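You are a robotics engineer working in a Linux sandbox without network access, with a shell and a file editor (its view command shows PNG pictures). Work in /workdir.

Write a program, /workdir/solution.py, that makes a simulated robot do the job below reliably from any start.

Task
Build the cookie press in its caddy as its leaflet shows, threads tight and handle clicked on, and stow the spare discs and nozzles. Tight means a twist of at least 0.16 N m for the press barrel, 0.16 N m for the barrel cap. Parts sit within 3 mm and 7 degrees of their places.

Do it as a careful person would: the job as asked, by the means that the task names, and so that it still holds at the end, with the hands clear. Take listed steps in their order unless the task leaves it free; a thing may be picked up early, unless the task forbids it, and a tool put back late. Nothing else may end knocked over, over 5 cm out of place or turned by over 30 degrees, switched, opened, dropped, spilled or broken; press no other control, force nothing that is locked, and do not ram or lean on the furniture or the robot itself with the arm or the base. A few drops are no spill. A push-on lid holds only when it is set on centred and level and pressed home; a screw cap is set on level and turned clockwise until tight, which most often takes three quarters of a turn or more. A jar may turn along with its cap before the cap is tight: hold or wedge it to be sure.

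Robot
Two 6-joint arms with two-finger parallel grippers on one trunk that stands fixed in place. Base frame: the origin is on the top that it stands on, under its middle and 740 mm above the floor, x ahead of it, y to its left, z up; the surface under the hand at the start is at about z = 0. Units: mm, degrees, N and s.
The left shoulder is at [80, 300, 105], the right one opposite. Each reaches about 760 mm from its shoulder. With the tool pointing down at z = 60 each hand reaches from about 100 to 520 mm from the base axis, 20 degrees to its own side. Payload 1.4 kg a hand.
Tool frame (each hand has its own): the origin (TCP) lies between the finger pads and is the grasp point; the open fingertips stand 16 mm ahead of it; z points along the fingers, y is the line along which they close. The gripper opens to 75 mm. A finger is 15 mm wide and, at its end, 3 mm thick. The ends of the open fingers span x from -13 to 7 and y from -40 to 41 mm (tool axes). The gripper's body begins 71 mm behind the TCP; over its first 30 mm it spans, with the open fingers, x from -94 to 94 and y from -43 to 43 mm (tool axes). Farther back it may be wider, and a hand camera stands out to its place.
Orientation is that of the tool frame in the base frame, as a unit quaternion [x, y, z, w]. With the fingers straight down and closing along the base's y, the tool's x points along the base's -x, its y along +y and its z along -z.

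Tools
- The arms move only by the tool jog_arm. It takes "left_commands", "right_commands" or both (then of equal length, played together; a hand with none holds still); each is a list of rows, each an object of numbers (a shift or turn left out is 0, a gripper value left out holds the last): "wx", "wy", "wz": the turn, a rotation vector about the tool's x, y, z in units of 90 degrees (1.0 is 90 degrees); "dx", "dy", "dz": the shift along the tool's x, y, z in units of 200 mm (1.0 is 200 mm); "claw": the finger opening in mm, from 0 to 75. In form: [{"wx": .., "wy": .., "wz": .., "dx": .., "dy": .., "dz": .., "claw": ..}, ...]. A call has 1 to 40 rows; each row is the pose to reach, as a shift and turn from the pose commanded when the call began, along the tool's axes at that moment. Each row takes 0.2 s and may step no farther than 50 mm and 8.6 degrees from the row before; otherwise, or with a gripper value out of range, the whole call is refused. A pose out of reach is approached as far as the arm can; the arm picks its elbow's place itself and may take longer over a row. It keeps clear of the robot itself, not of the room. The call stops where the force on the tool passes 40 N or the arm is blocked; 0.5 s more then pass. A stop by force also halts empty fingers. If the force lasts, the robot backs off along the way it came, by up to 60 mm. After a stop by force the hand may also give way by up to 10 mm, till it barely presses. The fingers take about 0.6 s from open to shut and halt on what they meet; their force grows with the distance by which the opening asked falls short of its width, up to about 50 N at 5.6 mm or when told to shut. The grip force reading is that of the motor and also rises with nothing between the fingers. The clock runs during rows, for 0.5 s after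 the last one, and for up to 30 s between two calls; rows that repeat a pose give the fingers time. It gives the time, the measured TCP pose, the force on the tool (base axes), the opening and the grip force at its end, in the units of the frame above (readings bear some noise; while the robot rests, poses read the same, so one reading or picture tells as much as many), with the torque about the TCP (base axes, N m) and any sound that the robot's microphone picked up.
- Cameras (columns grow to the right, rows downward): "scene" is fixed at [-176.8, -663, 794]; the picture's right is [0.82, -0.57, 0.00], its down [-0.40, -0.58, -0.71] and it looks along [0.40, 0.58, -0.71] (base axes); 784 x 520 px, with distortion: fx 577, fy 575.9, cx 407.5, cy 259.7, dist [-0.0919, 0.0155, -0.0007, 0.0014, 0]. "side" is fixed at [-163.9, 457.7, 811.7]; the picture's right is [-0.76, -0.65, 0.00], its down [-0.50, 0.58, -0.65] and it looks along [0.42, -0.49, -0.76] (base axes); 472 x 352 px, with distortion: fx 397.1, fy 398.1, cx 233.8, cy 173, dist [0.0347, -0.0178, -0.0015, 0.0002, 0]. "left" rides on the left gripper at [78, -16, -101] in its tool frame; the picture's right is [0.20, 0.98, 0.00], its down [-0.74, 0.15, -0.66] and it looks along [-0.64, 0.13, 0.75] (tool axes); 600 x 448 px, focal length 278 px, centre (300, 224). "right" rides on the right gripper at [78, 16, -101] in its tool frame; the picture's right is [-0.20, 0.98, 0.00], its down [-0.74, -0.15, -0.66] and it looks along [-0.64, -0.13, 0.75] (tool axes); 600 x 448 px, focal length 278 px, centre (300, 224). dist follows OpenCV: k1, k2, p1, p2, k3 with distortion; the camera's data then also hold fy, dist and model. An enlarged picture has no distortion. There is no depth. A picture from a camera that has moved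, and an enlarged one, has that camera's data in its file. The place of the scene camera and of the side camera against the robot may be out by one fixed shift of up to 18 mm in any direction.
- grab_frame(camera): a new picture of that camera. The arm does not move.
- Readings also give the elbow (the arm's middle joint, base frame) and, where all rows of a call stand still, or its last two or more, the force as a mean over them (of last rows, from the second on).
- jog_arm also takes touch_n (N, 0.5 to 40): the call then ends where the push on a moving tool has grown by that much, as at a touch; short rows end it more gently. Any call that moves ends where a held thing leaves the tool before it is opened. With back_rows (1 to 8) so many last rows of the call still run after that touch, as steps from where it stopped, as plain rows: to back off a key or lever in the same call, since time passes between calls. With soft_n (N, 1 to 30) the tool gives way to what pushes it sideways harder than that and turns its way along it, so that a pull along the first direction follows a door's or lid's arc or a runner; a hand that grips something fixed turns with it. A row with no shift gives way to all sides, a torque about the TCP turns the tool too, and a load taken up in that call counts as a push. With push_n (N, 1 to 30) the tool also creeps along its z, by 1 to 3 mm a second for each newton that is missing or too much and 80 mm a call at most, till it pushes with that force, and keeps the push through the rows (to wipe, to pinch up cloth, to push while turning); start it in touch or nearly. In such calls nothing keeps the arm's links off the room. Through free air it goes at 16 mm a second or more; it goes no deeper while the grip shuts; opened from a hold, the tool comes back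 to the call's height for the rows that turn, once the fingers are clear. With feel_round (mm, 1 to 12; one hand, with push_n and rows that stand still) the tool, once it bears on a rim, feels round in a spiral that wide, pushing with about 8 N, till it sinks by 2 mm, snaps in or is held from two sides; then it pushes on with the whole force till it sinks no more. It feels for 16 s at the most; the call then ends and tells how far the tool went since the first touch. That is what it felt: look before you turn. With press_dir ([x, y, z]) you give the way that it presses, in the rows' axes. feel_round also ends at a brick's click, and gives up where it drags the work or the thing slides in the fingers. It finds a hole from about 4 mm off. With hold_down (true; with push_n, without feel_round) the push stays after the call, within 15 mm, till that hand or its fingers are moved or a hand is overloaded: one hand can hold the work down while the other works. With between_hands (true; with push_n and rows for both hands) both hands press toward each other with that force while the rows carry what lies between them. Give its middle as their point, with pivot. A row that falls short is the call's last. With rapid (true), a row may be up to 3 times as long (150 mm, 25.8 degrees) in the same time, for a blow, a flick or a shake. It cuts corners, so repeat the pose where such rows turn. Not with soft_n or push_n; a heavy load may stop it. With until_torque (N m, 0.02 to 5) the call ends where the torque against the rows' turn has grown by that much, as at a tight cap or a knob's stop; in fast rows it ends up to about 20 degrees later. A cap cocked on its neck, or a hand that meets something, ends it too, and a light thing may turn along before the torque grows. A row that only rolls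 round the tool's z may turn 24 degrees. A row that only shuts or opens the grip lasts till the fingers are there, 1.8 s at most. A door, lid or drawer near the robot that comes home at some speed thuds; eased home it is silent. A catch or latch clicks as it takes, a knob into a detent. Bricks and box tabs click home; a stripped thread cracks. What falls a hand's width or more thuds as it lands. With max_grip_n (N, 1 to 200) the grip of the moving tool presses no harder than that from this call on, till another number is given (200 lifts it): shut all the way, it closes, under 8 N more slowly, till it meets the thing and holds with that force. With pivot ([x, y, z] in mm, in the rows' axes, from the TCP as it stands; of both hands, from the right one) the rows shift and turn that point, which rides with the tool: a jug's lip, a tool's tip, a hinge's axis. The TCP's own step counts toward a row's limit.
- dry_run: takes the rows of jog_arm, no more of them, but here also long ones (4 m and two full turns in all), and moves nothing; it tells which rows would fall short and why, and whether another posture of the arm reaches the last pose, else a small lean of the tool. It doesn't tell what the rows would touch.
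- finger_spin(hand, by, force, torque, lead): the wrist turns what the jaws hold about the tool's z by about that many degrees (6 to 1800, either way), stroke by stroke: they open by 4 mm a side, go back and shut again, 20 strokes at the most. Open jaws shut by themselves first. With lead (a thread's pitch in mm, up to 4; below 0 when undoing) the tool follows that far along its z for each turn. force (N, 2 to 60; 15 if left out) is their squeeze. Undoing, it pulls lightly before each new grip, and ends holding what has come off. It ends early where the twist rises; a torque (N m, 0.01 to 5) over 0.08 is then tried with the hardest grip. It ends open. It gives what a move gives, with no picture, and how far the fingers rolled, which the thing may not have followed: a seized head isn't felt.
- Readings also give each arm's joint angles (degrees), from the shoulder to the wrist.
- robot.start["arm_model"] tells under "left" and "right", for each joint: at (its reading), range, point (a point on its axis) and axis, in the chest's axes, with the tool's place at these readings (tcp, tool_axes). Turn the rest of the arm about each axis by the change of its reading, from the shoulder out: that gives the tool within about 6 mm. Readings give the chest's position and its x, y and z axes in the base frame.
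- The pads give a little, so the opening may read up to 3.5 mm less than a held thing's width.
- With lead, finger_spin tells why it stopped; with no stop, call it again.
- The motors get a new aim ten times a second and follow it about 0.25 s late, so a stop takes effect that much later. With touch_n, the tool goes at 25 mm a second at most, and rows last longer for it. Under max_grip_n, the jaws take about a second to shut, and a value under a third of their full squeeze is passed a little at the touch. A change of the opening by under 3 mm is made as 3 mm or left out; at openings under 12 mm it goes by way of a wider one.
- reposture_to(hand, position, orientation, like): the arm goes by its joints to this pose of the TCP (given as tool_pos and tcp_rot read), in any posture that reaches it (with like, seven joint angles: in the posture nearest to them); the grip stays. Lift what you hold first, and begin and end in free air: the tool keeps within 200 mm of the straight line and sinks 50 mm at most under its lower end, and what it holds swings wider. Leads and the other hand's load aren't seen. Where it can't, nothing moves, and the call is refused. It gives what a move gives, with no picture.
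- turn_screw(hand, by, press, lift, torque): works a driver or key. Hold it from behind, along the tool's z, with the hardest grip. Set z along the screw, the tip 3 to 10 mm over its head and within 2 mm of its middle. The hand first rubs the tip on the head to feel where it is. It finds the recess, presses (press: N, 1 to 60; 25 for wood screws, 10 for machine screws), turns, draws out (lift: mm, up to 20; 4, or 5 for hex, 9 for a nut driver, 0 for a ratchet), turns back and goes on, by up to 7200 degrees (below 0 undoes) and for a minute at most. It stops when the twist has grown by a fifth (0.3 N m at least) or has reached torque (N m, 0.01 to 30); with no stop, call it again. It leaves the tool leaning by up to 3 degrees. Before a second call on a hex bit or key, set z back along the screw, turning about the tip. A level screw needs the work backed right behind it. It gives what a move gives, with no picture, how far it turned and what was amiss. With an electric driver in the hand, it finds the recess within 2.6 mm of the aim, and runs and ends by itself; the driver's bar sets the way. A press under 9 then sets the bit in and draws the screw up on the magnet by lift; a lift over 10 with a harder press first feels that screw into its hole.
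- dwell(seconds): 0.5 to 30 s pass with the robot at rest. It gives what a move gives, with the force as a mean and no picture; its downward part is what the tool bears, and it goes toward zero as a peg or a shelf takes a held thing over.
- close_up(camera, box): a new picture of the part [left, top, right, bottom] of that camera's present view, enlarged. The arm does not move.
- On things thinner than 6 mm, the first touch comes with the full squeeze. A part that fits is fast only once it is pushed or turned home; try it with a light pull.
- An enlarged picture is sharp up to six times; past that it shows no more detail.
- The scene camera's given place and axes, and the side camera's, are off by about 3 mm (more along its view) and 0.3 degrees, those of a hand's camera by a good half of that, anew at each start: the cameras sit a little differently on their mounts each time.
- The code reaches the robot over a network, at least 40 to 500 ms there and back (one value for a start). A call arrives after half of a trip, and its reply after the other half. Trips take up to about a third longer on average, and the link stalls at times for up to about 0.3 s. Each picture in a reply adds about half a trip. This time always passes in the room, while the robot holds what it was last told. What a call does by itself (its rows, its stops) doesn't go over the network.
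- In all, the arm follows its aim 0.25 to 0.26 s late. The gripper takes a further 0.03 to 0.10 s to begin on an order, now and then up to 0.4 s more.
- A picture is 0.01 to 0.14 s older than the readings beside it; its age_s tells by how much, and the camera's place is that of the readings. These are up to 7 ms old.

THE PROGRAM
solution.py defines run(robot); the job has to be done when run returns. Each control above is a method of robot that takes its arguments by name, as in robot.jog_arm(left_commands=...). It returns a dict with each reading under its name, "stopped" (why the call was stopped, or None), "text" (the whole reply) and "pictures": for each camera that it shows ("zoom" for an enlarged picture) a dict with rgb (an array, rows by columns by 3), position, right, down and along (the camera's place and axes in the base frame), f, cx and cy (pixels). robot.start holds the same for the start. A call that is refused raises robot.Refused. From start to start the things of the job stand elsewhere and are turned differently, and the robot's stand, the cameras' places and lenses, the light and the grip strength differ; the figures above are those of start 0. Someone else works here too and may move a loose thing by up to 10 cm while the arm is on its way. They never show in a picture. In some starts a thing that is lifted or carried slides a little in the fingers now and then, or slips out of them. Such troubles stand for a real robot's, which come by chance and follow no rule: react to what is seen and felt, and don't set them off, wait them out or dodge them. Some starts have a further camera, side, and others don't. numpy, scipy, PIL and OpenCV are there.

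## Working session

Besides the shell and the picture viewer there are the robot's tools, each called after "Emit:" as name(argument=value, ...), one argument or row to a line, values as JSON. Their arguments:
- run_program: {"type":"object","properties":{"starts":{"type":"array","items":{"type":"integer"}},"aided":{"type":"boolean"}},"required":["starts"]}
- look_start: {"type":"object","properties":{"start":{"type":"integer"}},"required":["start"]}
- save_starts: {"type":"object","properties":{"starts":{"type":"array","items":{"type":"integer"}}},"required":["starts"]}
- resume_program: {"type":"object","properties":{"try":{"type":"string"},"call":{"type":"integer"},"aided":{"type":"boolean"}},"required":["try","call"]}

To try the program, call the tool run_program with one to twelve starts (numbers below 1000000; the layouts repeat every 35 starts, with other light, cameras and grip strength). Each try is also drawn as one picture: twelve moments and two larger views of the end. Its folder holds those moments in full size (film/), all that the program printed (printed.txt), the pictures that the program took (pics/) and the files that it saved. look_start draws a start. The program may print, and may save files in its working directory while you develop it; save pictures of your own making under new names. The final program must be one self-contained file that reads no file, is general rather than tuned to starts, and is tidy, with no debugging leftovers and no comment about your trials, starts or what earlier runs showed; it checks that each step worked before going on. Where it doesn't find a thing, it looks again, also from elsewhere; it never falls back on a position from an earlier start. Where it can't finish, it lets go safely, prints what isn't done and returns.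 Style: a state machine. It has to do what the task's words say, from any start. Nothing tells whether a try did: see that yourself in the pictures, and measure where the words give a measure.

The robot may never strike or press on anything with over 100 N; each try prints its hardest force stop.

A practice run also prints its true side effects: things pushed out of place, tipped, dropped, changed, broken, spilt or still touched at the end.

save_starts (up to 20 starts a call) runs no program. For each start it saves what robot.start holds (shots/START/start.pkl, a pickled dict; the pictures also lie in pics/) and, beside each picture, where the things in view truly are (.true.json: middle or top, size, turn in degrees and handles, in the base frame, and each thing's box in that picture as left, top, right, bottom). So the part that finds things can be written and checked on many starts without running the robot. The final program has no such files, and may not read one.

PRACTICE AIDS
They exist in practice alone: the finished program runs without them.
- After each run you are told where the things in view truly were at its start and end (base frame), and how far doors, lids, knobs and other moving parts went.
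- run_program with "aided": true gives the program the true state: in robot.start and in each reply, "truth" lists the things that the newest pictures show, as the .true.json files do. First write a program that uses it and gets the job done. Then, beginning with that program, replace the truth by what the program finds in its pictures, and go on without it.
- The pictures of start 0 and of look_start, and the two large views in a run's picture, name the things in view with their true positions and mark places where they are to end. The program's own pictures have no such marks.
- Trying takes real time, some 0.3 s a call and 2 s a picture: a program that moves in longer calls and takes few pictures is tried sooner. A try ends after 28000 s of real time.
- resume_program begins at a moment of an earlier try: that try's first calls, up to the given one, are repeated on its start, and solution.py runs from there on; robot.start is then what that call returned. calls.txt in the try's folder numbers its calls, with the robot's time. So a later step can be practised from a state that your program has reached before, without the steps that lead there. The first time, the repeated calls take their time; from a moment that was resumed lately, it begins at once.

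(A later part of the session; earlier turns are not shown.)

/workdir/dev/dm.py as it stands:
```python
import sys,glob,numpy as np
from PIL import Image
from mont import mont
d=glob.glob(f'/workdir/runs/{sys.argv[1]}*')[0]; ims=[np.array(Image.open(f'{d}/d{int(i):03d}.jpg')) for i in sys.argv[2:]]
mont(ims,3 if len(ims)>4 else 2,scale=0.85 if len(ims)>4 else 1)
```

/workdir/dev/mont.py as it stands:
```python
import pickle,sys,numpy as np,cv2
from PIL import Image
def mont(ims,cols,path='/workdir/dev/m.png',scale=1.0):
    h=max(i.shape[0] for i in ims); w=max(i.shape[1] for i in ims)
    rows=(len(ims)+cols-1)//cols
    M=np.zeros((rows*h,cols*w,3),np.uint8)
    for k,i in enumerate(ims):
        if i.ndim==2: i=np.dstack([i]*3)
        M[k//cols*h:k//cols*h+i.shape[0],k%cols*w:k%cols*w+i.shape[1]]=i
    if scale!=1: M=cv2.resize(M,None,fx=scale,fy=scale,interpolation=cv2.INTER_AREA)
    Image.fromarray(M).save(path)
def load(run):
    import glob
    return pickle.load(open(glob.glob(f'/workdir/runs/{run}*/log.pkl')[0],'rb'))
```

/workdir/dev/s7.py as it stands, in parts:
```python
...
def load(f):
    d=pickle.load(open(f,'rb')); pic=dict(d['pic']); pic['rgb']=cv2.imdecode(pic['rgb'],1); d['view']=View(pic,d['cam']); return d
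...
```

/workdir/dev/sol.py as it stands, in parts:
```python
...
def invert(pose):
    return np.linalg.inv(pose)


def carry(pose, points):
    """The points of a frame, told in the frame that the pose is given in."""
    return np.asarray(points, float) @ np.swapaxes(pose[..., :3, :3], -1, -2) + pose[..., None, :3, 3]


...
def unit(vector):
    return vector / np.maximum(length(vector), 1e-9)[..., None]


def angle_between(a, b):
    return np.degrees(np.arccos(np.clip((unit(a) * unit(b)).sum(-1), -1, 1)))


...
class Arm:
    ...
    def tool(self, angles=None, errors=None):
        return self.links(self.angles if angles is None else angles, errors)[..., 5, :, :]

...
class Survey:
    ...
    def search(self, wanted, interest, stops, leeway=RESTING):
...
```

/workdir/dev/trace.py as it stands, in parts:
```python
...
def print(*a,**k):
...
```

```bash
cd /workdir; ls runs | tail -12; ls runs/036_start30 | head -20; cat dev/trace.py; grep -n "red" runs/036_start30/log.txt | head -60 | cut -c1-220
```

```text
035_start22
035_start23
035_start25
035_start26
036_start28
036_start29
036_start30
036_start31
036_start32
036_start33
036_start34
036_start6
calls.txt
ck_113_choose_blue.pkl
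ck_135_choose_yellow.pkl
ck_164_choose_purple.pkl
ck_192_choose_nozzle.pkl
ck_196_choose_nozzle.pkl
ck_200_choose_nozzle.pkl
ck_226_choose_nozzle.pkl
ck_254_choose_nozzle.pkl
ck_279_choose_nozzle.pkl
ck_29_take_stock_green.pkl
ck_307_choose_ring.pkl
ck_338_choose_red.pkl
ck_358_choose_red.pkl
ck_365_choose_red.pkl
ck_395_choose_red.pkl
ck_403_choose_red.pkl
ck_406_choose_red.pkl
ck_432_choose_red.pkl
ck_435_choose_red.pkl

import time
from PIL import Image
np.set_printoptions(suppress=True,linewidth=200,precision=1)
NAMES={'cookie press caddy':'caddy','six-sided foot ring':'ring','plunger':'plunger','icing nozzle':'nozzle','press barrel':'barrel','barrel cap':'cap','plunger handle':'handle','disc drainer':'drainer',**{c+' pattern disc':c for c in('red',*SLOTS)}}
class T: n=0; log=None; robot=None; job=None; C=None; t0=time.time(); saved=0
def say(*a):
    print(T.robot.n,*a,file=T.log,flush=True)
def shot(tag,v,sh,pose,scene):
    im=(255*(np.clip(v.rgb,0,255)/255)**0.7).astype(np.uint8)
    P,n,e=outline(sh,pose,v,scene)
    if len(P):
        uv,n=v.trace(pose,P,n)
        for p,ok in zip(uv,nearest_edges(v,uv,n,e,0.8)[1]>0.5): cv2.circle(im,tuple((p*8).round().astype(int)),8,(0,255,0) if ok else (255,0,255),-1,cv2.LINE_AA,3)
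    cv2.putText(im,f'{T.n} {tag}',(5,18),0,0.6,(0,0,255),2); Image.fromarray(im).save(f'd{T.n:03d}.jpg',quality=85); T.n+=1
def versus(thing,pose):
    tr=getattr(T.robot,'truth',None) or []; job=T.job
    for t in tr:
        if NAMES.get(t['name'])=='caddy': T.C=shift(*t['centre'][:2])@turn(Z,t['yaw'])
    if T.C is None or not job.caddy.known: return ''
    D=job.caddy.pose@invert(T.C); m=carry(pose,[thing.shape.middle])[0]
    c=[(m-carry(D,[t['centre']])[0],t) for t in tr if NAMES.get(t['name'])==thing.name]
    if not c: return 'no truth'
    d,t=min(c,key=lambda x:length(x[0])); return f"err {d} tilt {t['tilt']} incaddy {carry(invert(T.C),[t['centre']])[0]}"
def dump(kind,thing,v,fit,k):
    job=T.job; pic=dict(T.robot.zoom); pic['rgb']=cv2.imencode('.png',pic['rgb'])[1]
    arm=min(job.arms,key=lambda a:length((a.tool()@a.lens)[:3,3]-v.eye))
    pickle.dump(dict(kind=kind,name=thing.name,pic=pic,cam=v.pose,fit=tuple(fit),tool=arm.tool(),opening=arm.opening,truth=T.robot.truth,C=T.C,seat=k.get('seat'),
      things=[(t.name,t.pose if t.known else None,t is thing,t.base.name if t.base else None) for t in job.world.things]),open(f'd{T.n:03d}.pkl','wb'))
def trace(kind,*a,**k):
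    if kind=='state':
        job,state=a; T.job=job; say('==',state.__name__,job.step.name,f"t={(T.robot.last or T.robot.start).get('time_s')} real={time.time()-T.t0:.0f}")
        if state.__name__=='approach': p=job.plan; say('   plan',job.thing.name,p.arm.name,'lean',p.grip.lean,'final' if p.final else f'stop {p.target.place[:3,3]}',round(p.cost),'from',p.source.place[:3,3])
        if state.__name__ in('choose','take_stock') and T.robot.n>T.saved and KEEP: T.saved=T.robot.n; slim(job); save_state(job,T.robot,state.__name__+'_'+job.step.name)
    elif kind=='trouble':
        if not isinstance(a[0],Setback): import traceback; say('!! EXC',traceback.format_exc())
    elif kind=='grasp':
        job=a[0]; say('   grasp',job.arm.opening,twist_between(job.tool,job.arm.tool()))
    elif kind=='down':
        job=a[0]; say('   down',a[1],twist_between(job.tool,job.arm.tool()),np.array(job.arm.reading[job.arm.name+'_ft_force']),job.arm.reading.get('heard') or '')
    elif kind=='stroke':
        job=a[0]; say('   stroke',np.round(a[1:]),'z',round(job.height(),1),'Tz',round(job.arm.reading[job.arm.name+'_torque'][2],2),(job.arm.reading['stopped'] or '')[-30:],job.arm.reading.get('heard') or '')
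    else:
        thing,v,sh,fit=a; job=T.job; scene=k.get('scene') or job.world.scene([thing])
        extra=f"score {k['score']:.2f} at {fit.pose[:3,3]}" if 'score' in k else f"off {twist_between(k['seat'],fit.pose)}" if 'seat' in k else f"moved {twist_between(thing.pose,fit.pose)[:3 if kind=='approach' else 6]}"
        say(f'   [{T.n}]',kind,thing.name,f'm={fit.match:.2f}',extra,versus(thing,fit.pose) if thing.name not in('caddy','drainer') else ''); dump(kind,thing,v,fit,k); shot(kind+' '+thing.name,v,sh,fit.pose,scene)
_print=print
def print(*a,**k):
    if 'file' not in k and T.log:
        say('!!',*a)
        if str(a[0]).startswith('CHECK'): return
        r=T.robot.last or {}
        if r.get('stopped'): say('!! stopped:',r['stopped'],r.get('heard'))
        for key in r:
            if 'out of reach' in key: say('!! short:',str(r[key])[:160])
    _print(*a,**k)
def slim(job):
    for L in job.survey.lookouts.values():
        for k in('rgb','tones','hues','lattice_rays'): L.view.__dict__.pop(k,None)
    F=job.world.furniture; F.field=np.minimum(F.field,150)
KEEP=True; RESUME=None; UNTIL=None
def run(robot):
    T.robot=robot=Counting(robot); T.log=open('log.txt','w'); say('clock',time.strftime('%H:%M:%S'))
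    if RESUME:
        job=load_state(RESUME,robot); T.saved=robot.n; state=getattr(job,RESUME.split('ck_')[1].split('_',1)[1].rstrip('*').rsplit('_',1)[0])
    else: job=Job(robot); state=job.wake
    if UNTIL: UNTIL(job)
    try: job.run(state); job.report()
    except Exception:
        import traceback; say(traceback.format_exc()); raise
    import resource; say('clock',time.strftime('%H:%M:%S'),'rss',resource.getrusage(resource.RUSAGE_SELF).ru_maxrss//1000)
215:307 == approach red t=None real=947
216:307    plan red left lean 10 final 48 from [332.5 225.4  18. ]
218:310    [91] approach red m=0.73 moved [-0.2  0.   0.2] err [-0.   1.   0.2] tilt 0 incaddy [-288.4   23.    18. ]
219:310 == grasp red t=None real=957
221:316 == bring red t=687.5 real=969
223:318    [93] in hand red m=0.63 moved [ 0.7 -0.7  0.3 -0.2  0.1 -0. ] err [ 1.  -1.5 -1.8] tilt 0 incaddy [ 0. -1. 68.]
224:318 == insert red t=None real=978
227:329 == release red t=709.6 real=1001
228:332 == check red t=714.5 real=1008
230:333    [96] check red m=0.66 off [-1.5  2.8  1.   5.5  2.6  0. ] err [ 0.4 -0.3 -1. ] tilt 7 incaddy [-3.  -2.1 43. ]
232:335    [98] check red m=0.53 off [-2.9  1.8 -0.7 -1.   2.8  0. ] err [-0.9 -1.3 -2.7] tilt 7 incaddy [-3.  -2.1 43. ]
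234:337    [100] check red m=0.69 off [-1.4  2.9  1.   5.3  2.8  0. ] err [ 0.5 -0.2 -1. ] tilt 7 incaddy [-3.  -2.1 43. ]
235:337 !! Setback: the red part is not in its place
236:337 == recover red t=None real=1023
237:338 == choose red t=727.0 real=1025
238:338 !! CHECKPOINT choose_red call 338
239:338 == approach red t=727.0 real=1026
240:338    plan red right lean 0 final 47 from [293.9 -61.5  42. ]
242:341    [102] approach red m=0.79 moved [-0.5  0.5 -0.9] err [ 0.   0.3 -1.9] tilt 7 incaddy [-3.  -2.1 43. ]
243:341 == feel red t=None real=1038
245:349 == grasp red t=752.8 real=1054
247:357 !! Setback: the red part was not gripped
248:357 == recover red t=766.3 real=1074
249:358 == choose red t=768.5 real=1076
250:358 !! CHECKPOINT choose_red call 358
251:358 == check red t=768.5 real=1076
253:359    [104] check red m=0.18 off [-3.5  1.4  1.8  0.8 -0.8 -0. ] err [-5.5  1.4 -8.2] tilt 89 incaddy [-0.  2. 51.]
255:361    [106] check red m=0.27 off [-4.1  0.8  3.   1.4 -7.4 -0. ] err [-6.1  0.9 -7. ] tilt 89 incaddy [-0.  2. 51.]
257:363    [108] check red m=0.30 off [-3.6  0.4  1.9 -1.5 -4.7  0. ] err [-5.6  0.5 -8.1] tilt 89 incaddy [-0.  2. 51.]
258:363 !! Setback: the red part is not in its place
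259:363 == recover red t=None real=1092
260:365 == choose red t=784.5 real=1096
261:365 !! CHECKPOINT choose_red call 365
262:365 == seek red t=784.5 real=1096
263:395 == choose red t=None real=1216
264:395 !! CHECKPOINT choose_red call 395
265:395 == check red t=None real=1217
267:397    [110] check red m=0.36 off [-3.5 -0.2  0.7  5.9 -2.7  0. ] err [-5.5 -0.1 -9.3] tilt 89 incaddy [-0.  2. 51.]
269:399    [112] check red m=0.36 off [-3.5  0.5  1.8 -2.5 -6.2 -0. ] err [-5.5  0.5 -8.2] tilt 89 incaddy [-0.  2. 51.]
271:401    [114] check red m=0.45 off [-2.3  3.  -0.9  2.9 -2.3  0.1] err [ -4.3   3.  -10.9] tilt 89 incaddy [-0.  2. 51.]
272:401 !! Setback: the red part is not in its place
273:401 == recover red t=None real=1239
274:403 == choose red t=924.6 real=1242
275:403 !! CHECKPOINT choose_red call 403
276:403 == approach red t=924.6 real=1243
277:403    plan red right lean 0 final 46 from [295.6 -60.2  40.1]
279:405    [116] approach red m=0.16 moved [ 0.8  0.4 -0.7] err [ -3.4   3.4 -11.5] tilt 89 incaddy [-0.  2. 51.]
280:405 !! Setback: the red part is not where it was
281:405 == recover red t=None real=1248
282:406 == choose red t=931.4 real=1250
283:406 !! CHECKPOINT choose_red call 406
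284:406 == seek red t=931.4 real=1250
285:432 == choose red t=None real=1349
286:432 !! CHECKPOINT choose_red call 432
287:432 == approach red t=None real=1350
288:432    plan red right lean 0 final 48 from [295.4 -60.3  40.1]
290:434    [118] approach red m=0.32 moved [ 1.5 -0.8 -0.4] err [ -2.8   2.2 -11.3] tilt 89 incaddy [-0.  2. 51.]
291:434 !! Setback: the red part is not where it was
292:434 == recover red t=None real=1361
293:435 == choose red t=1033.3 real=1363
```

```bash
cd /workdir; sed -n 195,252p runs/036_start30/log.txt | cut -c1-220; python dm.py 036_start30 93 94 95 96 100 102 104 108
```

```text
279 == choose nozzle t=None real=874
279 !! CHECKPOINT choose_nozzle call 279
279 == approach ring t=None real=874
279    plan ring right lean 0 final 14 from [ 184.1 -244.9    0. ]
282    [83] approach ring m=0.65 moved [ 1.3  1.2 -0.4] err [ 1.4 -3.5 -0.4] tilt 0 incaddy [ 183.9 -104.8   14. ]
282 == grasp ring t=None real=886
290    grasp 51.0 [ 0.1  0.3 -0.4  0.  -0.1  0. ]
291 == bring ring t=639.9 real=900
293    [84] refit caddy m=0.58 moved [ 0.4 -2.3 -1.3 -0.1 -0.1 -0. ] 
293    [85] in hand ring m=0.48 moved [ 0.  -0.   0.4 -0.   0.1 -0.1] err [-0.3 -0.3 -1.4] tilt 0 incaddy [-4.  -2.1 63. ]
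293    [86] slid ring m=0.48 moved [ 0.1  0.   0.4  0.1  0.  -0.1] err [-0.3 -0.3 -1.5] tilt 0 incaddy [-4.  -2.1 63. ]
293 == insert ring t=None real=912
298    [87] refit caddy m=0.64 moved [ 0.3  0.3 -1.6 -0.2 -0.2  0. ] 
303    down -5.0 [ 0.4 -0.5 -0.   0.4 -0.  -0.1] [-0.3  0.   3.7] 
303 == release ring t=661.2 real=937
306 == check ring t=666.3 real=944
307    [88] refit caddy m=0.65 moved [-0.4 -0.5 -0.9 -0.2 -0.2  0. ] 
307    [89] check ring m=0.54 off [-0.7 -1.1  1.  -0.3  0.7 -0.7] err [-0.5 -1.   1. ] tilt 0 incaddy [ 0.  0. 28.]
307 == choose ring t=None real=946
307 !! CHECKPOINT choose_ring call 307
307 == approach red t=None real=947
307    plan red left lean 10 final 48 from [332.5 225.4  18. ]
310    [90] refit drainer m=0.65 moved [ 2.5 -1.6 -0.1  0.  -0.3 -0.1] 
310    [91] approach red m=0.73 moved [-0.2  0.   0.2] err [-0.   1.   0.2] tilt 0 incaddy [-288.4   23.    18. ]
310 == grasp red t=None real=957
315    grasp 38.2 [-0.4 -0.1 -0.1 -0.  -0.1 -0.1]
316 == bring red t=687.5 real=969
318    [92] refit caddy m=0.60 moved [ 1.   0.9  0.4  0.3 -0.1  0.2] 
318    [93] in hand red m=0.63 moved [ 0.7 -0.7  0.3 -0.2  0.1 -0. ] err [ 1.  -1.5 -1.8] tilt 0 incaddy [ 0. -1. 68.]
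318 == insert red t=None real=978
321    [94] refit caddy m=0.54 moved [-0.3  0.   0.1  0.3 -0.2 -0. ] 
325    down -5.0 [ 1.  -0.7  2.7 -0.3 -0.6  0. ] [ 1.5 -0.8  2.7] 
329 == release red t=709.6 real=1001
332 == check red t=714.5 real=1008
333    [95] refit caddy m=0.49 moved [-0.3 -0.   0.7  0.3 -0.2 -0. ] 
333    [96] check red m=0.66 off [-1.5  2.8  1.   5.5  2.6  0. ] err [ 0.4 -0.3 -1. ] tilt 7 incaddy [-3.  -2.1 43. ]
335    [97] refit caddy m=0.59 moved [ 1.2  0.9  0.7  0.3 -0.2  0.1] 
335    [98] check red m=0.53 off [-2.9  1.8 -0.7 -1.   2.8  0. ] err [-0.9 -1.3 -2.7] tilt 7 incaddy [-3.  -2.1 43. ]
337    [99] refit caddy m=0.61 moved [-4.2 -2.1  0.1  0.3 -0.2 -0.2] 
337    [100] check red m=0.69 off [-1.4  2.9  1.   5.3  2.8  0. ] err [ 0.5 -0.2 -1. ] tilt 7 incaddy [-3.  -2.1 43. ]
337 !! Setback: the red part is not in its place
337 == recover red t=None real=1023
338 == choose red t=727.0 real=1025
338 !! CHECKPOINT choose_red call 338
338 == approach red t=727.0 real=1026
338    plan red right lean 0 final 47 from [293.9 -61.5  42. ]
341    [101] refit caddy m=0.54 moved [ 1.6  2.  -1.1 -0.2 -0.1  0.1] 
341    [102] approach red m=0.79 moved [-0.5  0.5 -0.9] err [ 0.   0.3 -1.9] tilt 7 incaddy [-3.  -2.1 43. ]
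341 == feel red t=None real=1038
347    down felt [-0.5  0.3  4.2  0.1 -0.1  0.1] [1.  0.7 5.3] 
349 == grasp red t=752.8 real=1054
356    grasp 3.0 [ 2.  -4.2 12.7 -0.1 -1.8  0. ]
357 !! Setback: the red part was not gripped
357 == recover red t=766.3 real=1074
358 == choose red t=768.5 real=1076
358 !! CHECKPOINT choose_red call 358
358 == check red t=768.5 real=1076
359    [103] refit caddy m=0.61 moved [-0.3 -0.3 -0.8 -0.3 -0.   0. ] 
python3.13: can't open file '/workdir/dm.py': [Errno 2] No such file or directory
```

View /workdir/dev/m.png

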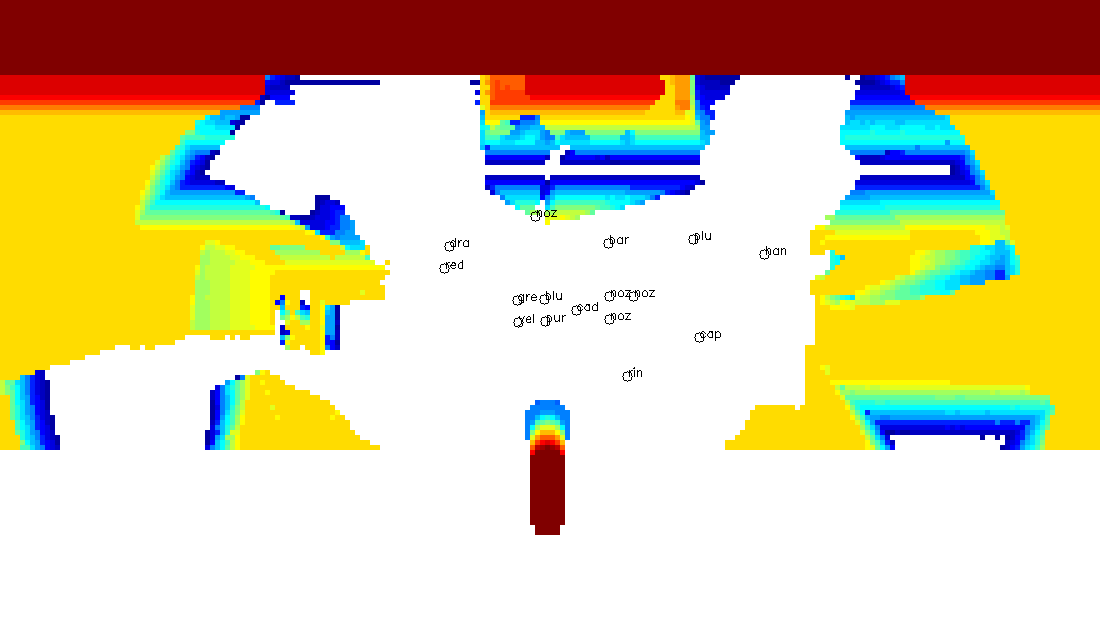

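```bash
cd /workdir/dev; cat dm.py; python dm.py 036_start30 93 94 96 100 102 104 108 114
```

```text
import sys,glob,numpy as np
from PIL import Image
from mont import mont
d=glob.glob(f'/workdir/runs/{sys.argv[1]}*')[0]; ims=[np.array(Image.open(f'{d}/d{int(i):03d}.jpg')) for i in sys.argv[2:]]
mont(ims,3 if len(ims)>4 else 2,scale=0.85 if len(ims)>4 else 1)
```

View /workdir/dev/m.png

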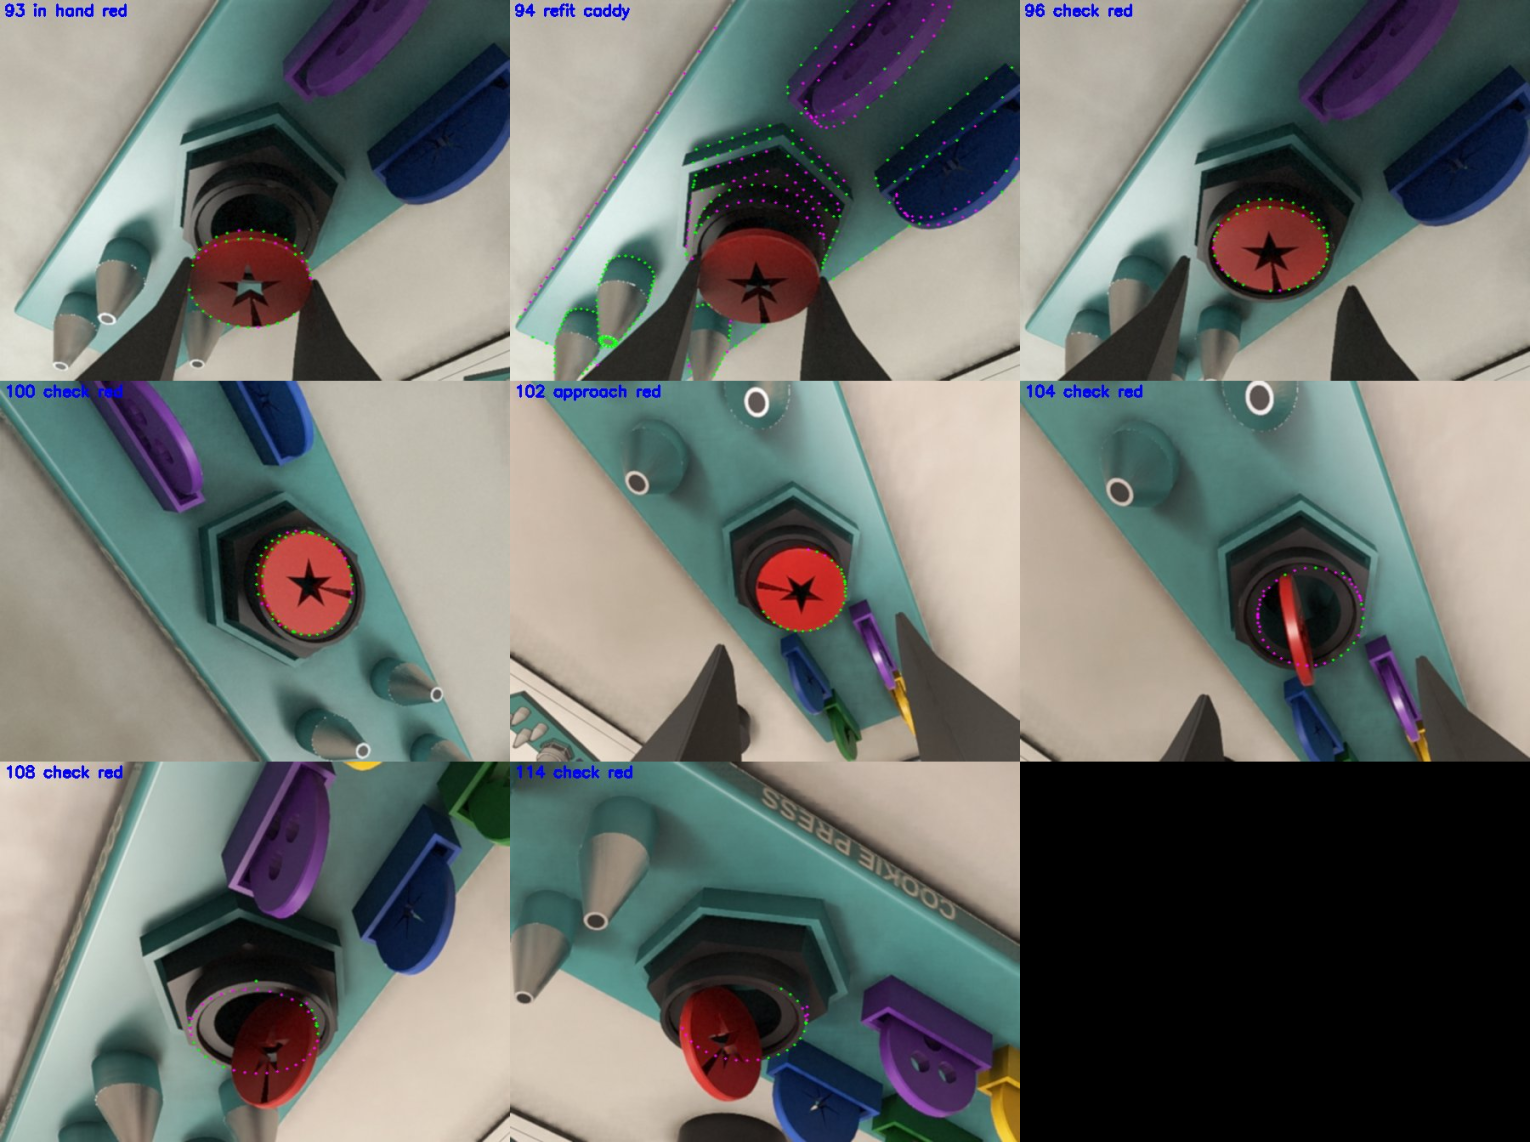

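```bash
cd /workdir; cat src/c_shapes.py | sed -n 1,150p
```

```text
# ---------------------------------------------------------------- the parts

SLOTS = {'green': (-118, 24), 'blue': (-64, 24), 'yellow': (-118, -20), 'purple': (-64, -20)}
PEGS = [(x, y) for x in (66, 114) for y in (24, -22)]
HOLDERS = {'green': (30, 50), 'blue': (-30, 5), 'yellow': (30, 5), 'purple': (-30, 50)}
PEDESTAL = (0, -45)
DRAINER_PLACES = {'red': shift(*PEDESTAL, 18), **{paint: shift(*at, 26) @ turn(X, 90) for paint, at in HOLDERS.items()}}
DECK = 14.0


def plate(shape, half_x, half_y, top, rounding, paint):
    inner = rectangle(half_x - rounding, half_y - rounding, top - rounding)
    for start, end in zip(inner, np.roll(inner, 1, 0)):
        shape.cone(start, end, (rounding, rounding), 8.0)
    lips = [rectangle(half_x - rounding + c, half_y - rounding + c, top - rounding + s)
            for c, s, _ in polygon(rounding, 0, 16)[:5]]
    shape.solid(np.vstack(lips + [rectangle(half_x, half_y, 1)]), paint)
    shape.block(0, top, half=(half_x, half_y))


def socket(shape, at, outer, inner, bottom, top, chamfer, paint):
    rim, foot = rectangle(*outer, top, *at), rectangle(*outer, bottom, *at)
    throat = rectangle(*inner, top - chamfer, *at)
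    for loop in (rim, foot, throat):
        shape.loop(loop)
    for start, end in zip(rim, foot):
        shape.line(start, end)
    mouth = rectangle(inner[0] + chamfer, inner[1] + chamfer, top, *at)
    shape.walls([rim, foot, throat, mouth, rectangle(*inner, bottom, *at)], paint)
    shape.block(bottom, top, half=outer, at=at)


def caddy_shape():
    shape = Shape()
    plate(shape, 150, 50, DECK, 3, 'teal')
    for paint, at in SLOTS.items():
        socket(shape, at, (23.3, 5.45), (20.15, 2.35), DECK, 28, 1.5, paint)
    pocket = [hexagon(31.1, 23), hexagon(31.1, DECK), hexagon(26.4, 21), hexagon(26.4, DECK)]
    for loop in pocket:
        shape.loop(loop, 5.0)
    shape.walls(pocket + [hexagon(28.4, 23)], 'teal')
    shape.block(DECK, 23, 35)
    for x, y in PEGS:
        shape.lathe([(7.4, DECK), (7.4, 26), (5.4, 28)], 'teal', (0, 1), x, y)
        shape.block(DECK, 28, 7.4, at=(x, y))
    return shape


def drainer_shape():
    shape = Shape()
    plate(shape, 62, 75, 6, 2, 'slate')
    for at in HOLDERS.values():
        socket(shape, at, (23.5, 5.5), (21.5, 3.5), 6, 21.5, 0.1, 'slate')
    shape.block(6, 16, 14, at=PEDESTAL)
    return shape


def disc_shape(paint):
    shape = Shape()
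    shape.lathe([(20, -2), (20, 2)], paint)
    shape.block(-2, 2, 20)
    return shape


def nozzle_shape():
    shape = Shape()
    shape.lathe([(11, 0), (11, 16), (3.5, 40)], 'grey', (0, 2))
    shape.circle(2.55, 40)
    for bottom, top, radius in ((0, 20, 11), (20, 30, 8.5), (30, 40, 5.5)):
        shape.block(bottom, top, radius)
    return shape


def ring_shape():
    shape = Shape()
    foot, shoulder = hexagon(26, 0), hexagon(26, 19)
    for loop in (foot, shoulder):
        shape.loop(loop, 4.0)
    for start, end in zip(foot, shoulder):
        shape.line(start, end, 4.0)
    shape.solid(np.vstack([foot, shoulder]), 'black')
    shape.lathe([(23.5, 19), (23.5, 28)], 'black')
    shape.block(0, 19, 28)
    shape.block(19, 28, 23.5)
    return shape


def barrel_shape():
    shape = Shape()
    shape.lathe([(27.5, 0), (27.5, 14)], 'steel')
    shape.lathe([(21.5, 14), (21.5, 125)], 'steel')
    shape.circle(18.5, 125)
    shape.block(0, 14, 27.5)
    shape.block(14, 125, 21.5)
    return shape


def plunger_shape():
    shape = Shape()
    shape.lathe([(17, 0), (17, 8)], 'white')
    shape.lathe([(4.95, 8), (4.95, 158.5), (3.45, 160)], 'steel')
    shape.block(0, 8, 17)
    shape.block(8, 160, 5)
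    return shape


def cap_shape():
    shape = Shape()
    shape.lathe([(26.5, 0), (26.5, 18)], 'black')
    shape.block(0, 18, 26.5)
    return shape


def handle_shape():
    shape = Shape()
    shape.lathe([(9.8, 0), (9.8, 16)], 'red', (0,))
    shape.lathe([(18, 16)] + [(14.5 + c, 23.5 + s) for c, s, _ in polygon(3.5, 0, 12)[:4]], 'red', (0, 1, 2, 3))
    shape.block(0, 16, 9.8)
    shape.block(16, 27, 18)
    return shape


def stand_shape():
    """The plates under the arms and the foot of the mast between them."""
    shape = Shape()
    for y in (300, -300):
        shape.solid(np.vstack([rectangle(42, 106, z, 60, y) for z in (0, 4)]), 'slate')
    shape.solid(np.vstack([polygon(52, 0, 12), polygon(52, 90, 12), polygon(32, 400, 12) - [105, 0, 0]]), 'slate')
    return shape


def fingers_shape(opening):
    shape = Shape()
    sections = ((16, -6.5, 0, 1.8), (-8.6, -24.2, 0, 5.8), (-48.9, -61.5, 2.6, 21.6))
    for side in (1, -1):
        loops = [np.array([[7, inner, z], [7, outer, z], [back, outer, z], [back, inner, z]]) * [1, side, 1]
                 + [0, side * opening / 2, 0] for z, back, inner, outer in sections]
        shape.loop(loops[0], 1.5)
        for near, far, step in zip(loops, loops[1:], (2.0, 6.0)):
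            shape.solid(np.vstack([near, far]), 'black')
            for start, end in zip(near, far):
                shape.line(start, end, step)
    shape.solid(np.vstack([rectangle(50, 25 + opening / 2, z, -43) for z in (-56, -100)]), 'black')
    return shape
```

```bash
cd /workdir; for d in runs/03[1-6]_*; do [ -f $d/log.txt ] || continue; python - $d <<'E'
import sys,re
d=sys.argv[1]; L=open(d+'/log.txt').read().split('\n')
out=[];on=False
for l in L:
    if '== insert red' in l: on=True
    if 'plan red' in l: out.append(re.search(r'plan red (\w+ lean \S+ \w+)',l).group(1))
    if 'in hand red' in l and 'incaddy' in l: out.append('ih '+re.sub(r'\s+',' ',re.search(r'm=\S+ moved \[\s*\S+\s+\S+\s+\S+',l).group(0)+'] '+re.search(r'err \[.*?\]',l).group(0)))
    if on and 'down' in l: out.append('dn '+re.sub(r'\s+',' ',re.search(r'\[\s*\S+\s+\S+\s+\S+',l).group(0)))
    if 'check red m' in l and 'incaddy' in l: out.append('-> '+re.sub(r'\s+',' ',re.search(r'tilt.*',l).group(0))); break
if out: print(d[5:],' | '.join(out))
E
done
```

```text
031_start12 left lean 0 final | ih m=0.70 moved [-0. 0.7 1.3] err [ 1.4 -0.7 -2.3] | dn [ 0.4 -0.2 3.6 | dn [ 0.1 -0.1 3.5 | -> tilt 0 incaddy [ 0. 1. 41.]
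031_start14 left lean 0 final | ih m=0.64 moved [ 0.4 0.2 1.1] err [ 0.7 -1.8 -3.3] | dn [-0.1 0.6 4.4 | dn [-0.2 0.8 4.6 | -> tilt 0 incaddy [ 0. 0. 41.]
031_start2 left lean 0 final | ih m=0.74 moved [-0.4 0.5 1.7] err [-0.5 -0.6 -3.8] | dn [-0.6 0.8 6. | dn [-0.4 0.8 5.8 | -> tilt 0 incaddy [-0. 0. 41.]
031_start24 right lean 0 final | ih m=0.72 moved [-0.3 -0.4 1.6] err [ 0.6 -0.8 -2. ] | dn [ 0.4 -1. 4.5 | dn [ 0.4 -0.5 4.4 | -> tilt 0 incaddy [-1. 0. 41.]
031_start3 left lean 0 final | ih m=0.65 moved [ 0.5 0.4 1.9] err [ 0.6 -0.5 -2.5] | dn [ 0.4 -0.1 6.6 | dn [ 0.3 -0.2 7. | -> tilt 0 incaddy [ 1. 0. 41.]
031_start5 left lean 0 final | ih m=0.70 moved [0.1 0.3 1.4] err [ 1.4 -0.8 -1.9] | dn [ 0.1 -2. 4.7 | dn [ 0.2 -1.5 4.8 | -> tilt 0 incaddy [ 0.6 -0.8 41. ]
031_start7 left lean 0 final | ih m=0.70 moved [ 0.7 -0.3 1.9] err [1.2 0.4 0. ] | dn [-0.9 -0.4 4.6 | dn [ 0.1 0.1 4.3 | -> tilt 0 incaddy [ 0. 0. 41.]
032_start1 right lean 0 final | ih m=0.71 moved [ 0.3 -0.3 0.9] err [-0.2 0.1 -0.7] | dn [ 0.8 -0. 4.2 | dn [ 0.1 0.5 4.7 | -> tilt 0 incaddy [-0. 0. 41.]
032_start10 left lean 0 final | ih m=0.69 moved [ 0.3 0.3 1.1] err [ 0.6 -0.9 -2.8] | dn [-0.5 -0.7 4.6 | dn [-0.4 -0.5 4.6 | -> tilt 0 incaddy [-1. -0. 41.]
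032_start11 right lean 0 final | ih m=0.73 moved [ 1.6 -0.5 3.1] err [ 0.5 -0.6 -2. ] | dn [ 0.1 0.4 5.2 | dn [-0.1 0.2 5.1 | -> tilt 0 incaddy [ 0. 0. 41.]
032_start13 left lean 0 final | ih m=0.72 moved [ 0.5 0.1 1.9] err [ 0.3 -1.7 -2.2] | dn [-0.2 0.9 3.8 | dn [-0.9 0.9 3.7 | -> tilt 0 incaddy [-1. 0. 41.]
032_start15 left lean 20 final | ih m=0.59 moved [ 1.4 -1.1 1.3] err [ 0.8 -1. -2.2] | dn [-0.2 -0. 1.9 | dn [ 1.1 -4. 1.9 | -> tilt 5 incaddy [ 3. 0. 43.]
032_start16 left lean 0 final | ih m=0.67 moved [-0.5 0. 2.7] err [0.4 0.4 0.7] | dn [ 0.4 0.2 3.8 | dn [ 0.4 0.5 3.9 | -> tilt 0 incaddy [ 0. 0. 41.]
032_start4 left lean 0 final | ih m=0.72 moved [-0.1 0.5 1.5] err [-0.1 -0.9 -1.1] | dn [ 0.8 -1.6 3.5 | dn [ 0.8 -1.5 3.4 | -> tilt 0 incaddy [-0. 0. 41.]
032_start9 left lean 20 final | ih m=0.57 moved [ 1.1 -0.9 0.8] err [ 1.4 -1.4 -1.9] | dn [ 1. -1.7 2.5 | dn [ 2.8 -3.8 2.3 | -> tilt 0 incaddy [ 1. 1. 41.]
033_start15 right lean 0 final | -> tilt 5 incaddy [ 3. 0. 43.]
034_start15 right lean 0 final | ih m=0.45 moved [ 1.7 -1. -0.8] err [-0.9 -0.5 -0.1] | dn [-0.7 -0.1 3.6 | dn [-0.6 -1. 3. | -> tilt 0 incaddy [ 0. 0. 41.]
035_start17 left lean 0 final | ih m=0.68 moved [ 0.2 0.7 1.6] err [ 0.7 -0.3 -1.6] | dn [ 0.4 -0.6 4.1 | dn [-0.1 -0.7 4.2 | -> tilt 0 incaddy [-1. -0.1 41. ]
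035_start18 left lean 0 final | ih m=0.70 moved [ 0.8 -0.2 1.] err [ 1.3 -0.3 -1. ] | dn [ 0. -0.7 3.8 | dn [-0.3 -0.7 3.8 | -> tilt 0 incaddy [-0. 0. 41.]
035_start20 right lean 0 final | right lean 0 final | ih m=0.71 moved [-0.3 -0.4 -1.] err [ 0.7 -0.1 -0.8] | dn [ 0.8 0. 3.1 | dn [ 0.6 0.1 2.9 | -> tilt 0 incaddy [-1. 0.1 41. ]
035_start21 left lean 0 final | ih m=0.73 moved [-0. 0.5 2.] err [ 1.3 -0.1 -0.3] | dn [-0.2 -0.9 4.1 | dn [-0.6 -0.9 4.1 | -> tilt 0 incaddy [ 0. 0. 41.]
035_start22 left lean 0 final | ih m=0.72 moved [0.2 0.3 2.3] err [ 1.2 -0.4 -1.5] | dn [-0.4 0.5 4. | dn [-0.2 0.7 3.9 | -> tilt 0 incaddy [ 0. 0. 41.]
035_start23 right lean 0 final | ih m=0.71 moved [ 0.5 -0.3 0.2] err [ 0.6 0. -2.4] | dn [ 0.5 -0.1 3.2 | dn [ 0. 0.2 3.1 | -> tilt 0 incaddy [ 1. 1. 41.]
035_start25 left lean 0 final | ih m=0.72 moved [-0.3 0.9 1.8] err [ 1. -0.1 -4.4] | dn [-0.1 0.8 5.2 | dn [-0.2 0.8 5.1 | -> tilt 0 incaddy [ 1. -0.2 41. ]
035_start26 left lean 20 final | ih m=0.56 moved [ 0.7 -0.3 0.6] err [ 1.6 -0.9 -2.4] | dn [-0.9 -0.2 2.4 | dn [ 0.1 -2.6 2.6 | dn [ 0.5 -2.2 2.5 | -> tilt 7 incaddy [-4.2 1.6 43. ]
036_start28 left lean 10 final | ih m=0.62 moved [ 1.1 -0.9 0.4] err [ 1.1 -1.8 -2.7] | dn [ 0.5 -1. 1.4 | -> tilt 0 incaddy [ 0. 0. 41.]
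036_start29 right lean 0 final | ih m=0.72 moved [ 0.3 -0.1 1.4] err [-0.6 0.1 -0.6] | dn [-0.4 -0.2 1.5 | -> tilt 0 incaddy [ 0. -0. 41.]
036_start30 left lean 10 final | ih m=0.63 moved [ 0.7 -0.7 0.3] err [ 1. -1.5 -1.8] | dn [ 1. -0.7 2.7 | -> tilt 7 incaddy [-3. -2.1 43. ]
036_start31 left lean 0 final | ih m=0.69 moved [0.3 0.5 1.1] err [-0.4 -0.6 -2.8] | dn [-0.8 -0.1 4.1 | -> tilt 0 incaddy [-0. 0. 41.]
036_start32 left lean 20 final | ih m=0.59 moved [ 0.5 -1.3 1.] err [ 0.5 -0.8 -2.8] | dn [ 0.2 -0.3 2.3 | -> tilt 0 incaddy [-0.1 1. 41. ]
036_start33 left lean 10 final | ih m=0.65 moved [ 0.3 -0.1 0.8] err [ 0.7 -1. -2. ] | dn [-0.7 0.1 2.5 | -> tilt 0 incaddy [ 0. 0. 41.]
036_start34 left lean 0 final | ih m=0.69 moved [-0.6 0.4 1.4] err [ 0.8 0.9 -4.3] | dn [-0.1 -0.3 4. | -> tilt 0 incaddy [ 1.1 -0.9 41. ]
036_start6 left lean 20 final | ih m=0.60 moved [ 1.1 -0.6 0.4] err [ 1.4 -1.4 -0.3] | dn [-0.5 -0.9 1.9 | -> tilt 0 incaddy [ 0. 0. 41.]
```

```bash
cd /workdir/dev; cat ld.py; cat > r1.py <<'E'
from ld import *
import glob,re,pickle
rows=[]
for d in sorted(glob.glob('/workdir/runs/03[1-6]_*')):
    try: L=open(d+'/log.txt').read().split('\n')
    except: continue
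    lean=None
    for i,l in enumerate(L):
        m=re.search(r'plan red (\w+) lean (\S+)',l)
        if m: lean=m.group(1)[0]+m.group(2)
        m=re.search(r'\[(\d+)\] in hand red',l)
        if m and 'refit caddy' in L[i-1]:
            n=int(m.group(1))
            try: a=pickle.load(open(f'{d}/d{n-1:03d}.pkl','rb')); b=pickle.load(open(f'{d}/d{n:03d}.pkl','rb'))
            except Exception as e: print(d,e); break
            site=a['fit'][0]; est=b['fit'][0]; C=b['C']; tool=b['tool']
            t=[t for t in b['truth'] if t['name']=='red pattern disc'][0]
            true=carry(site@invert(C),[t['centre']])[0]
            prior=[p for n_,p,me,_ in b['things'] if me][0]
            R=tool[:3,:3].T
            los=unit(est[:3,3]-b['cam'][:3,3])
            e=est[:3,3]-true
            print(d[14:].ljust(12),lean.ljust(4),'tool-frame true',carry(invert(tool),[true])[0],'prior',(invert(tool)@prior)[:3,3],'est',(invert(tool)@est)[:3,3],'err xy',e[:2],'z %.1f'%e[2],'los %.1f'%(e@los),'tilt',t['tilt'], 'estTilt %.1f'%angle_between(est[:3,2]*np.sign(est[2,2]),site[:3,2]))
            break
E
python r1.py
```

```text
import sys,glob,os
os.environ['OMP_NUM_THREADS']='1'
import numpy as np
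src=''.join(open(f).read() for f in sorted(glob.glob('/workdir/src/*.py')))+open('/workdir/dev/ck.py').read()
exec(src,globals())
def trace(*a,**k): pass
np.set_printoptions(suppress=True,linewidth=200,precision=1)
class R0:
    n=0
def ck(run,n): return load_state(f'/workdir/runs/{run}/ck_{n}_*',R0())
031_start12  l0   tool-frame true [ 1.6 -0.1 11.3] prior [-0.  -0.  15.3] est [ 0.5  0.5 14. ] err xy [ 1.2 -0.4] z -2.7 los 3.0 tilt 0 estTilt 0.7
031_start14  l0   tool-frame true [ 1.2 -0.1 11.6] prior [-0.6 -0.  14.6] est [-0.6  0.4 13.5] err xy [ 1.  -1.6] z -1.9 los 2.7 tilt 2 estTilt 0.9
031_start2   l0   tool-frame true [ 1.6  0.6 11.8] prior [ 0.6  0.  14.6] est [ 1.   0.4 12.9] err xy [ 0.5 -0.4] z -1.1 los 1.2 tilt 2 estTilt 1.8
031_start24  r0   tool-frame true [ 0.6  0.  10.9] prior [-0.3  0.  14.6] est [-0.2 -0.5 13. ] err xy [ 0.7 -0.7] z -2.1 los 2.3 tilt 1 estTilt 0.7
031_start3   l0   tool-frame true [1.1 0.4 9.4] prior [-0.   0.  13.6] est [-0.1  0.7 11.7] err xy [ 1.  -0.6] z -2.2 los 2.5 tilt 1 estTilt 0.3
031_start5   l0   tool-frame true [ 2.1 -0.5 12.2] prior [ 0.1 -0.  15.3] est [ 0.2  0.3 13.9] err xy [ 1.7 -1.1] z -1.7 los 2.6 tilt 1 estTilt 0.7
031_start7   l0   tool-frame true [ 0.8 -1.1 12. ] prior [ 1.1  0.  15.4] est [ 0.4  0.3 13.5] err xy [1.4 0.6] z -1.5 los 1.7 tilt 1 estTilt 0.8
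032_start1   r0   tool-frame true [-0.9 -0.5 12.6] prior [-0.6 -0.  14.6] est [-0.8 -0.4 13.8] err xy [-0.1  0.1] z -1.2 los 0.9 tilt 3 estTilt 1.8
032_start10  l0   tool-frame true [ 1.3 -0.1 11.4] prior [-0.5  0.  14.4] est [-0.4  0.4 13.3] err xy [ 0.9 -1.5] z -1.9 los 2.5 tilt 2 estTilt 0.8
032_start11  r0   tool-frame true [-0.7  0.3 11.4] prior [-0.3  0.  16.1] est [-1.9 -0.6 13. ] err xy [ 1.3 -0.8] z -1.5 los 2.1 tilt 1 estTilt 0.5
032_start13  l0   tool-frame true [ 1.9  1.  12.2] prior [ 0.8  0.  16.3] est [ 0.6  0.5 14.4] err xy [ 0.3 -1.4] z -2.2 los 2.4 tilt 1 estTilt 0.5
032_start15  l20  tool-frame true [ 2.2  0.3 15.4] prior [ 3.6  0.  17.1] est [ 1.6  0.7 16.5] err xy [ 0.8 -0.7] z -0.8 los 1.3 tilt 0 estTilt 0.0
032_start16  l0   tool-frame true [ 3.2  0.2 11.4] prior [ 1.7  0.  16.6] est [ 2.1  0.3 13.9] err xy [0.8 0.8] z -2.6 los 2.7 tilt 3 estTilt 1.8
032_start4   l0   tool-frame true [ 1.5  0.9 12.9] prior [ 0.4  0.  16. ] est [ 0.9  0.2 14.5] err xy [-0.2 -0.9] z -1.6 los 1.6 tilt 1 estTilt 0.1
032_start9   l20  tool-frame true [ 2.7  0.1 15. ] prior [ 3.2 -0.  16.9] est [ 1.7  0.5 16.6] err xy [ 1.1 -1.1] z -1.2 los 1.9 tilt 1 estTilt 1.3
034_start15  r0   tool-frame true [-1.6 -2.4 16.9] prior [-0.1  0.  14.8] est [-1.  -1.8 15.6] err xy [-0.9  0.1] z 1.2 los -1.4 tilt 4 estTilt 1.2
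035_start17  l0   tool-frame true [ 1.7 -0.1 12.9] prior [ 0.   0.  16.2] est [ 0.5  0.5 14.6] err xy [ 1.2 -0.6] z -1.7 los 2.1 tilt 1 estTilt 0.6
035_start18  l0   tool-frame true [ 0.5 -1.1 12.3] prior [ 0.2  0.  14.9] est [-0.4  0.6 13.9] err xy [1.9 0.2] z -1.6 los 2.0 tilt 1 estTilt 0.7
035_start20  r0   tool-frame true [ 0.7 -0.1 13. ] prior [-0.6  0.  13.6] est [-0.2 -0.3 14.6] err xy [0.9 0.1] z -1.6 los 1.9 tilt 0 estTilt 0.3
035_start21  l0   tool-frame true [ 1.1 -0.3 12.9] prior [-0.2 -0.  15.6] est [ 0.1  0.4 13.6] err xy [1.2 0.1] z -0.7 los 1.2 tilt 1 estTilt 0.2
035_start22  l0   tool-frame true [ 1.4 -0.6 12.8] prior [ 0.3 -0.  16.3] est [ 0.5  0.3 14. ] err xy [ 1.2 -0.3] z -1.1 los 1.6 tilt 1 estTilt 0.2
035_start23  r0   tool-frame true [ 1.6  0.4 12.5] prior [ 0.2  0.  14.8] est [-0.2 -0.5 14.7] err xy [ 1.9 -0.3] z -2.2 los 2.9 tilt 2 estTilt 1.4
035_start25  l0   tool-frame true [ 0.7  0.1 10.2] prior [-1.1  0.  14.5] est [-0.2  0.4 12.8] err xy [ 0.8 -0.5] z -2.6 los 2.6 tilt 1 estTilt 0.5
035_start26  l20  tool-frame true [ 2.5 -0.5 14.5] prior [ 2.3  0.  16.8] est [ 1.5  0.4 16.5] err xy [ 1.6 -1. ] z -1.5 los 2.3 tilt 0 estTilt 0.8
036_start28  l10  tool-frame true [ 2.1  0.6 13.6] prior [ 1.7  0.  15.9] est [ 0.4  0.6 15.8] err xy [ 1.  -1.8] z -1.8 los 2.7 tilt 1 estTilt 0.4
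036_start29  r0   tool-frame true [ 1.9 -0.3 15.2] prior [ 1.3  0.  17.4] est [ 1.2 -0.3 16. ] err xy [0.5 0.5] z -0.8 los 1.0 tilt 2 estTilt 2.3
036_start30  l10  tool-frame true [ 1.  -0.2 13.9] prior [ 0.8 -0.  16.6] est [-0.2  0.3 16.4] err xy [ 1.2 -1.2] z -2.3 los 2.7 tilt 0 estTilt 0.5
036_start31  l0   tool-frame true [ 0.9  0.8 11.8] prior [ 0.2  0.  15.3] est [ 0.5  0.5 14.2] err xy [ 0.1 -0.5] z -2.4 los 2.2 tilt 1 estTilt 0.1
036_start32  l20  tool-frame true [ 1.9 -0.1 15.8] prior [ 3.4  0.  17.3] est [ 1.8 -0.1 16.8] err xy [ 0.2 -0.4] z -0.8 los 0.8 tilt 0 estTilt 0.6
036_start33  l10  tool-frame true [ 1.9 -0.  13.7] prior [ 1.1  0.  16.2] est [ 0.7  0.3 15.4] err xy [ 1.  -1.1] z -1.4 los 2.1 tilt 1 estTilt 0.4
036_start34  l0   tool-frame true [ 1.9  0.  11.5] prior [ 0.1  0.  14.7] est [ 0.5  0.6 13.4] err xy [1.1 1.1] z -1.9 los 2.5 tilt 2 estTilt 0.7
036_start6   l20  tool-frame true [ 3.2  0.3 16.5] prior [ 2.6  0.  17.7] est [ 1.3  0.4 17.8] err xy [ 1.6 -1.6] z -0.5 los 2.1 tilt 0 estTilt 0.8
```

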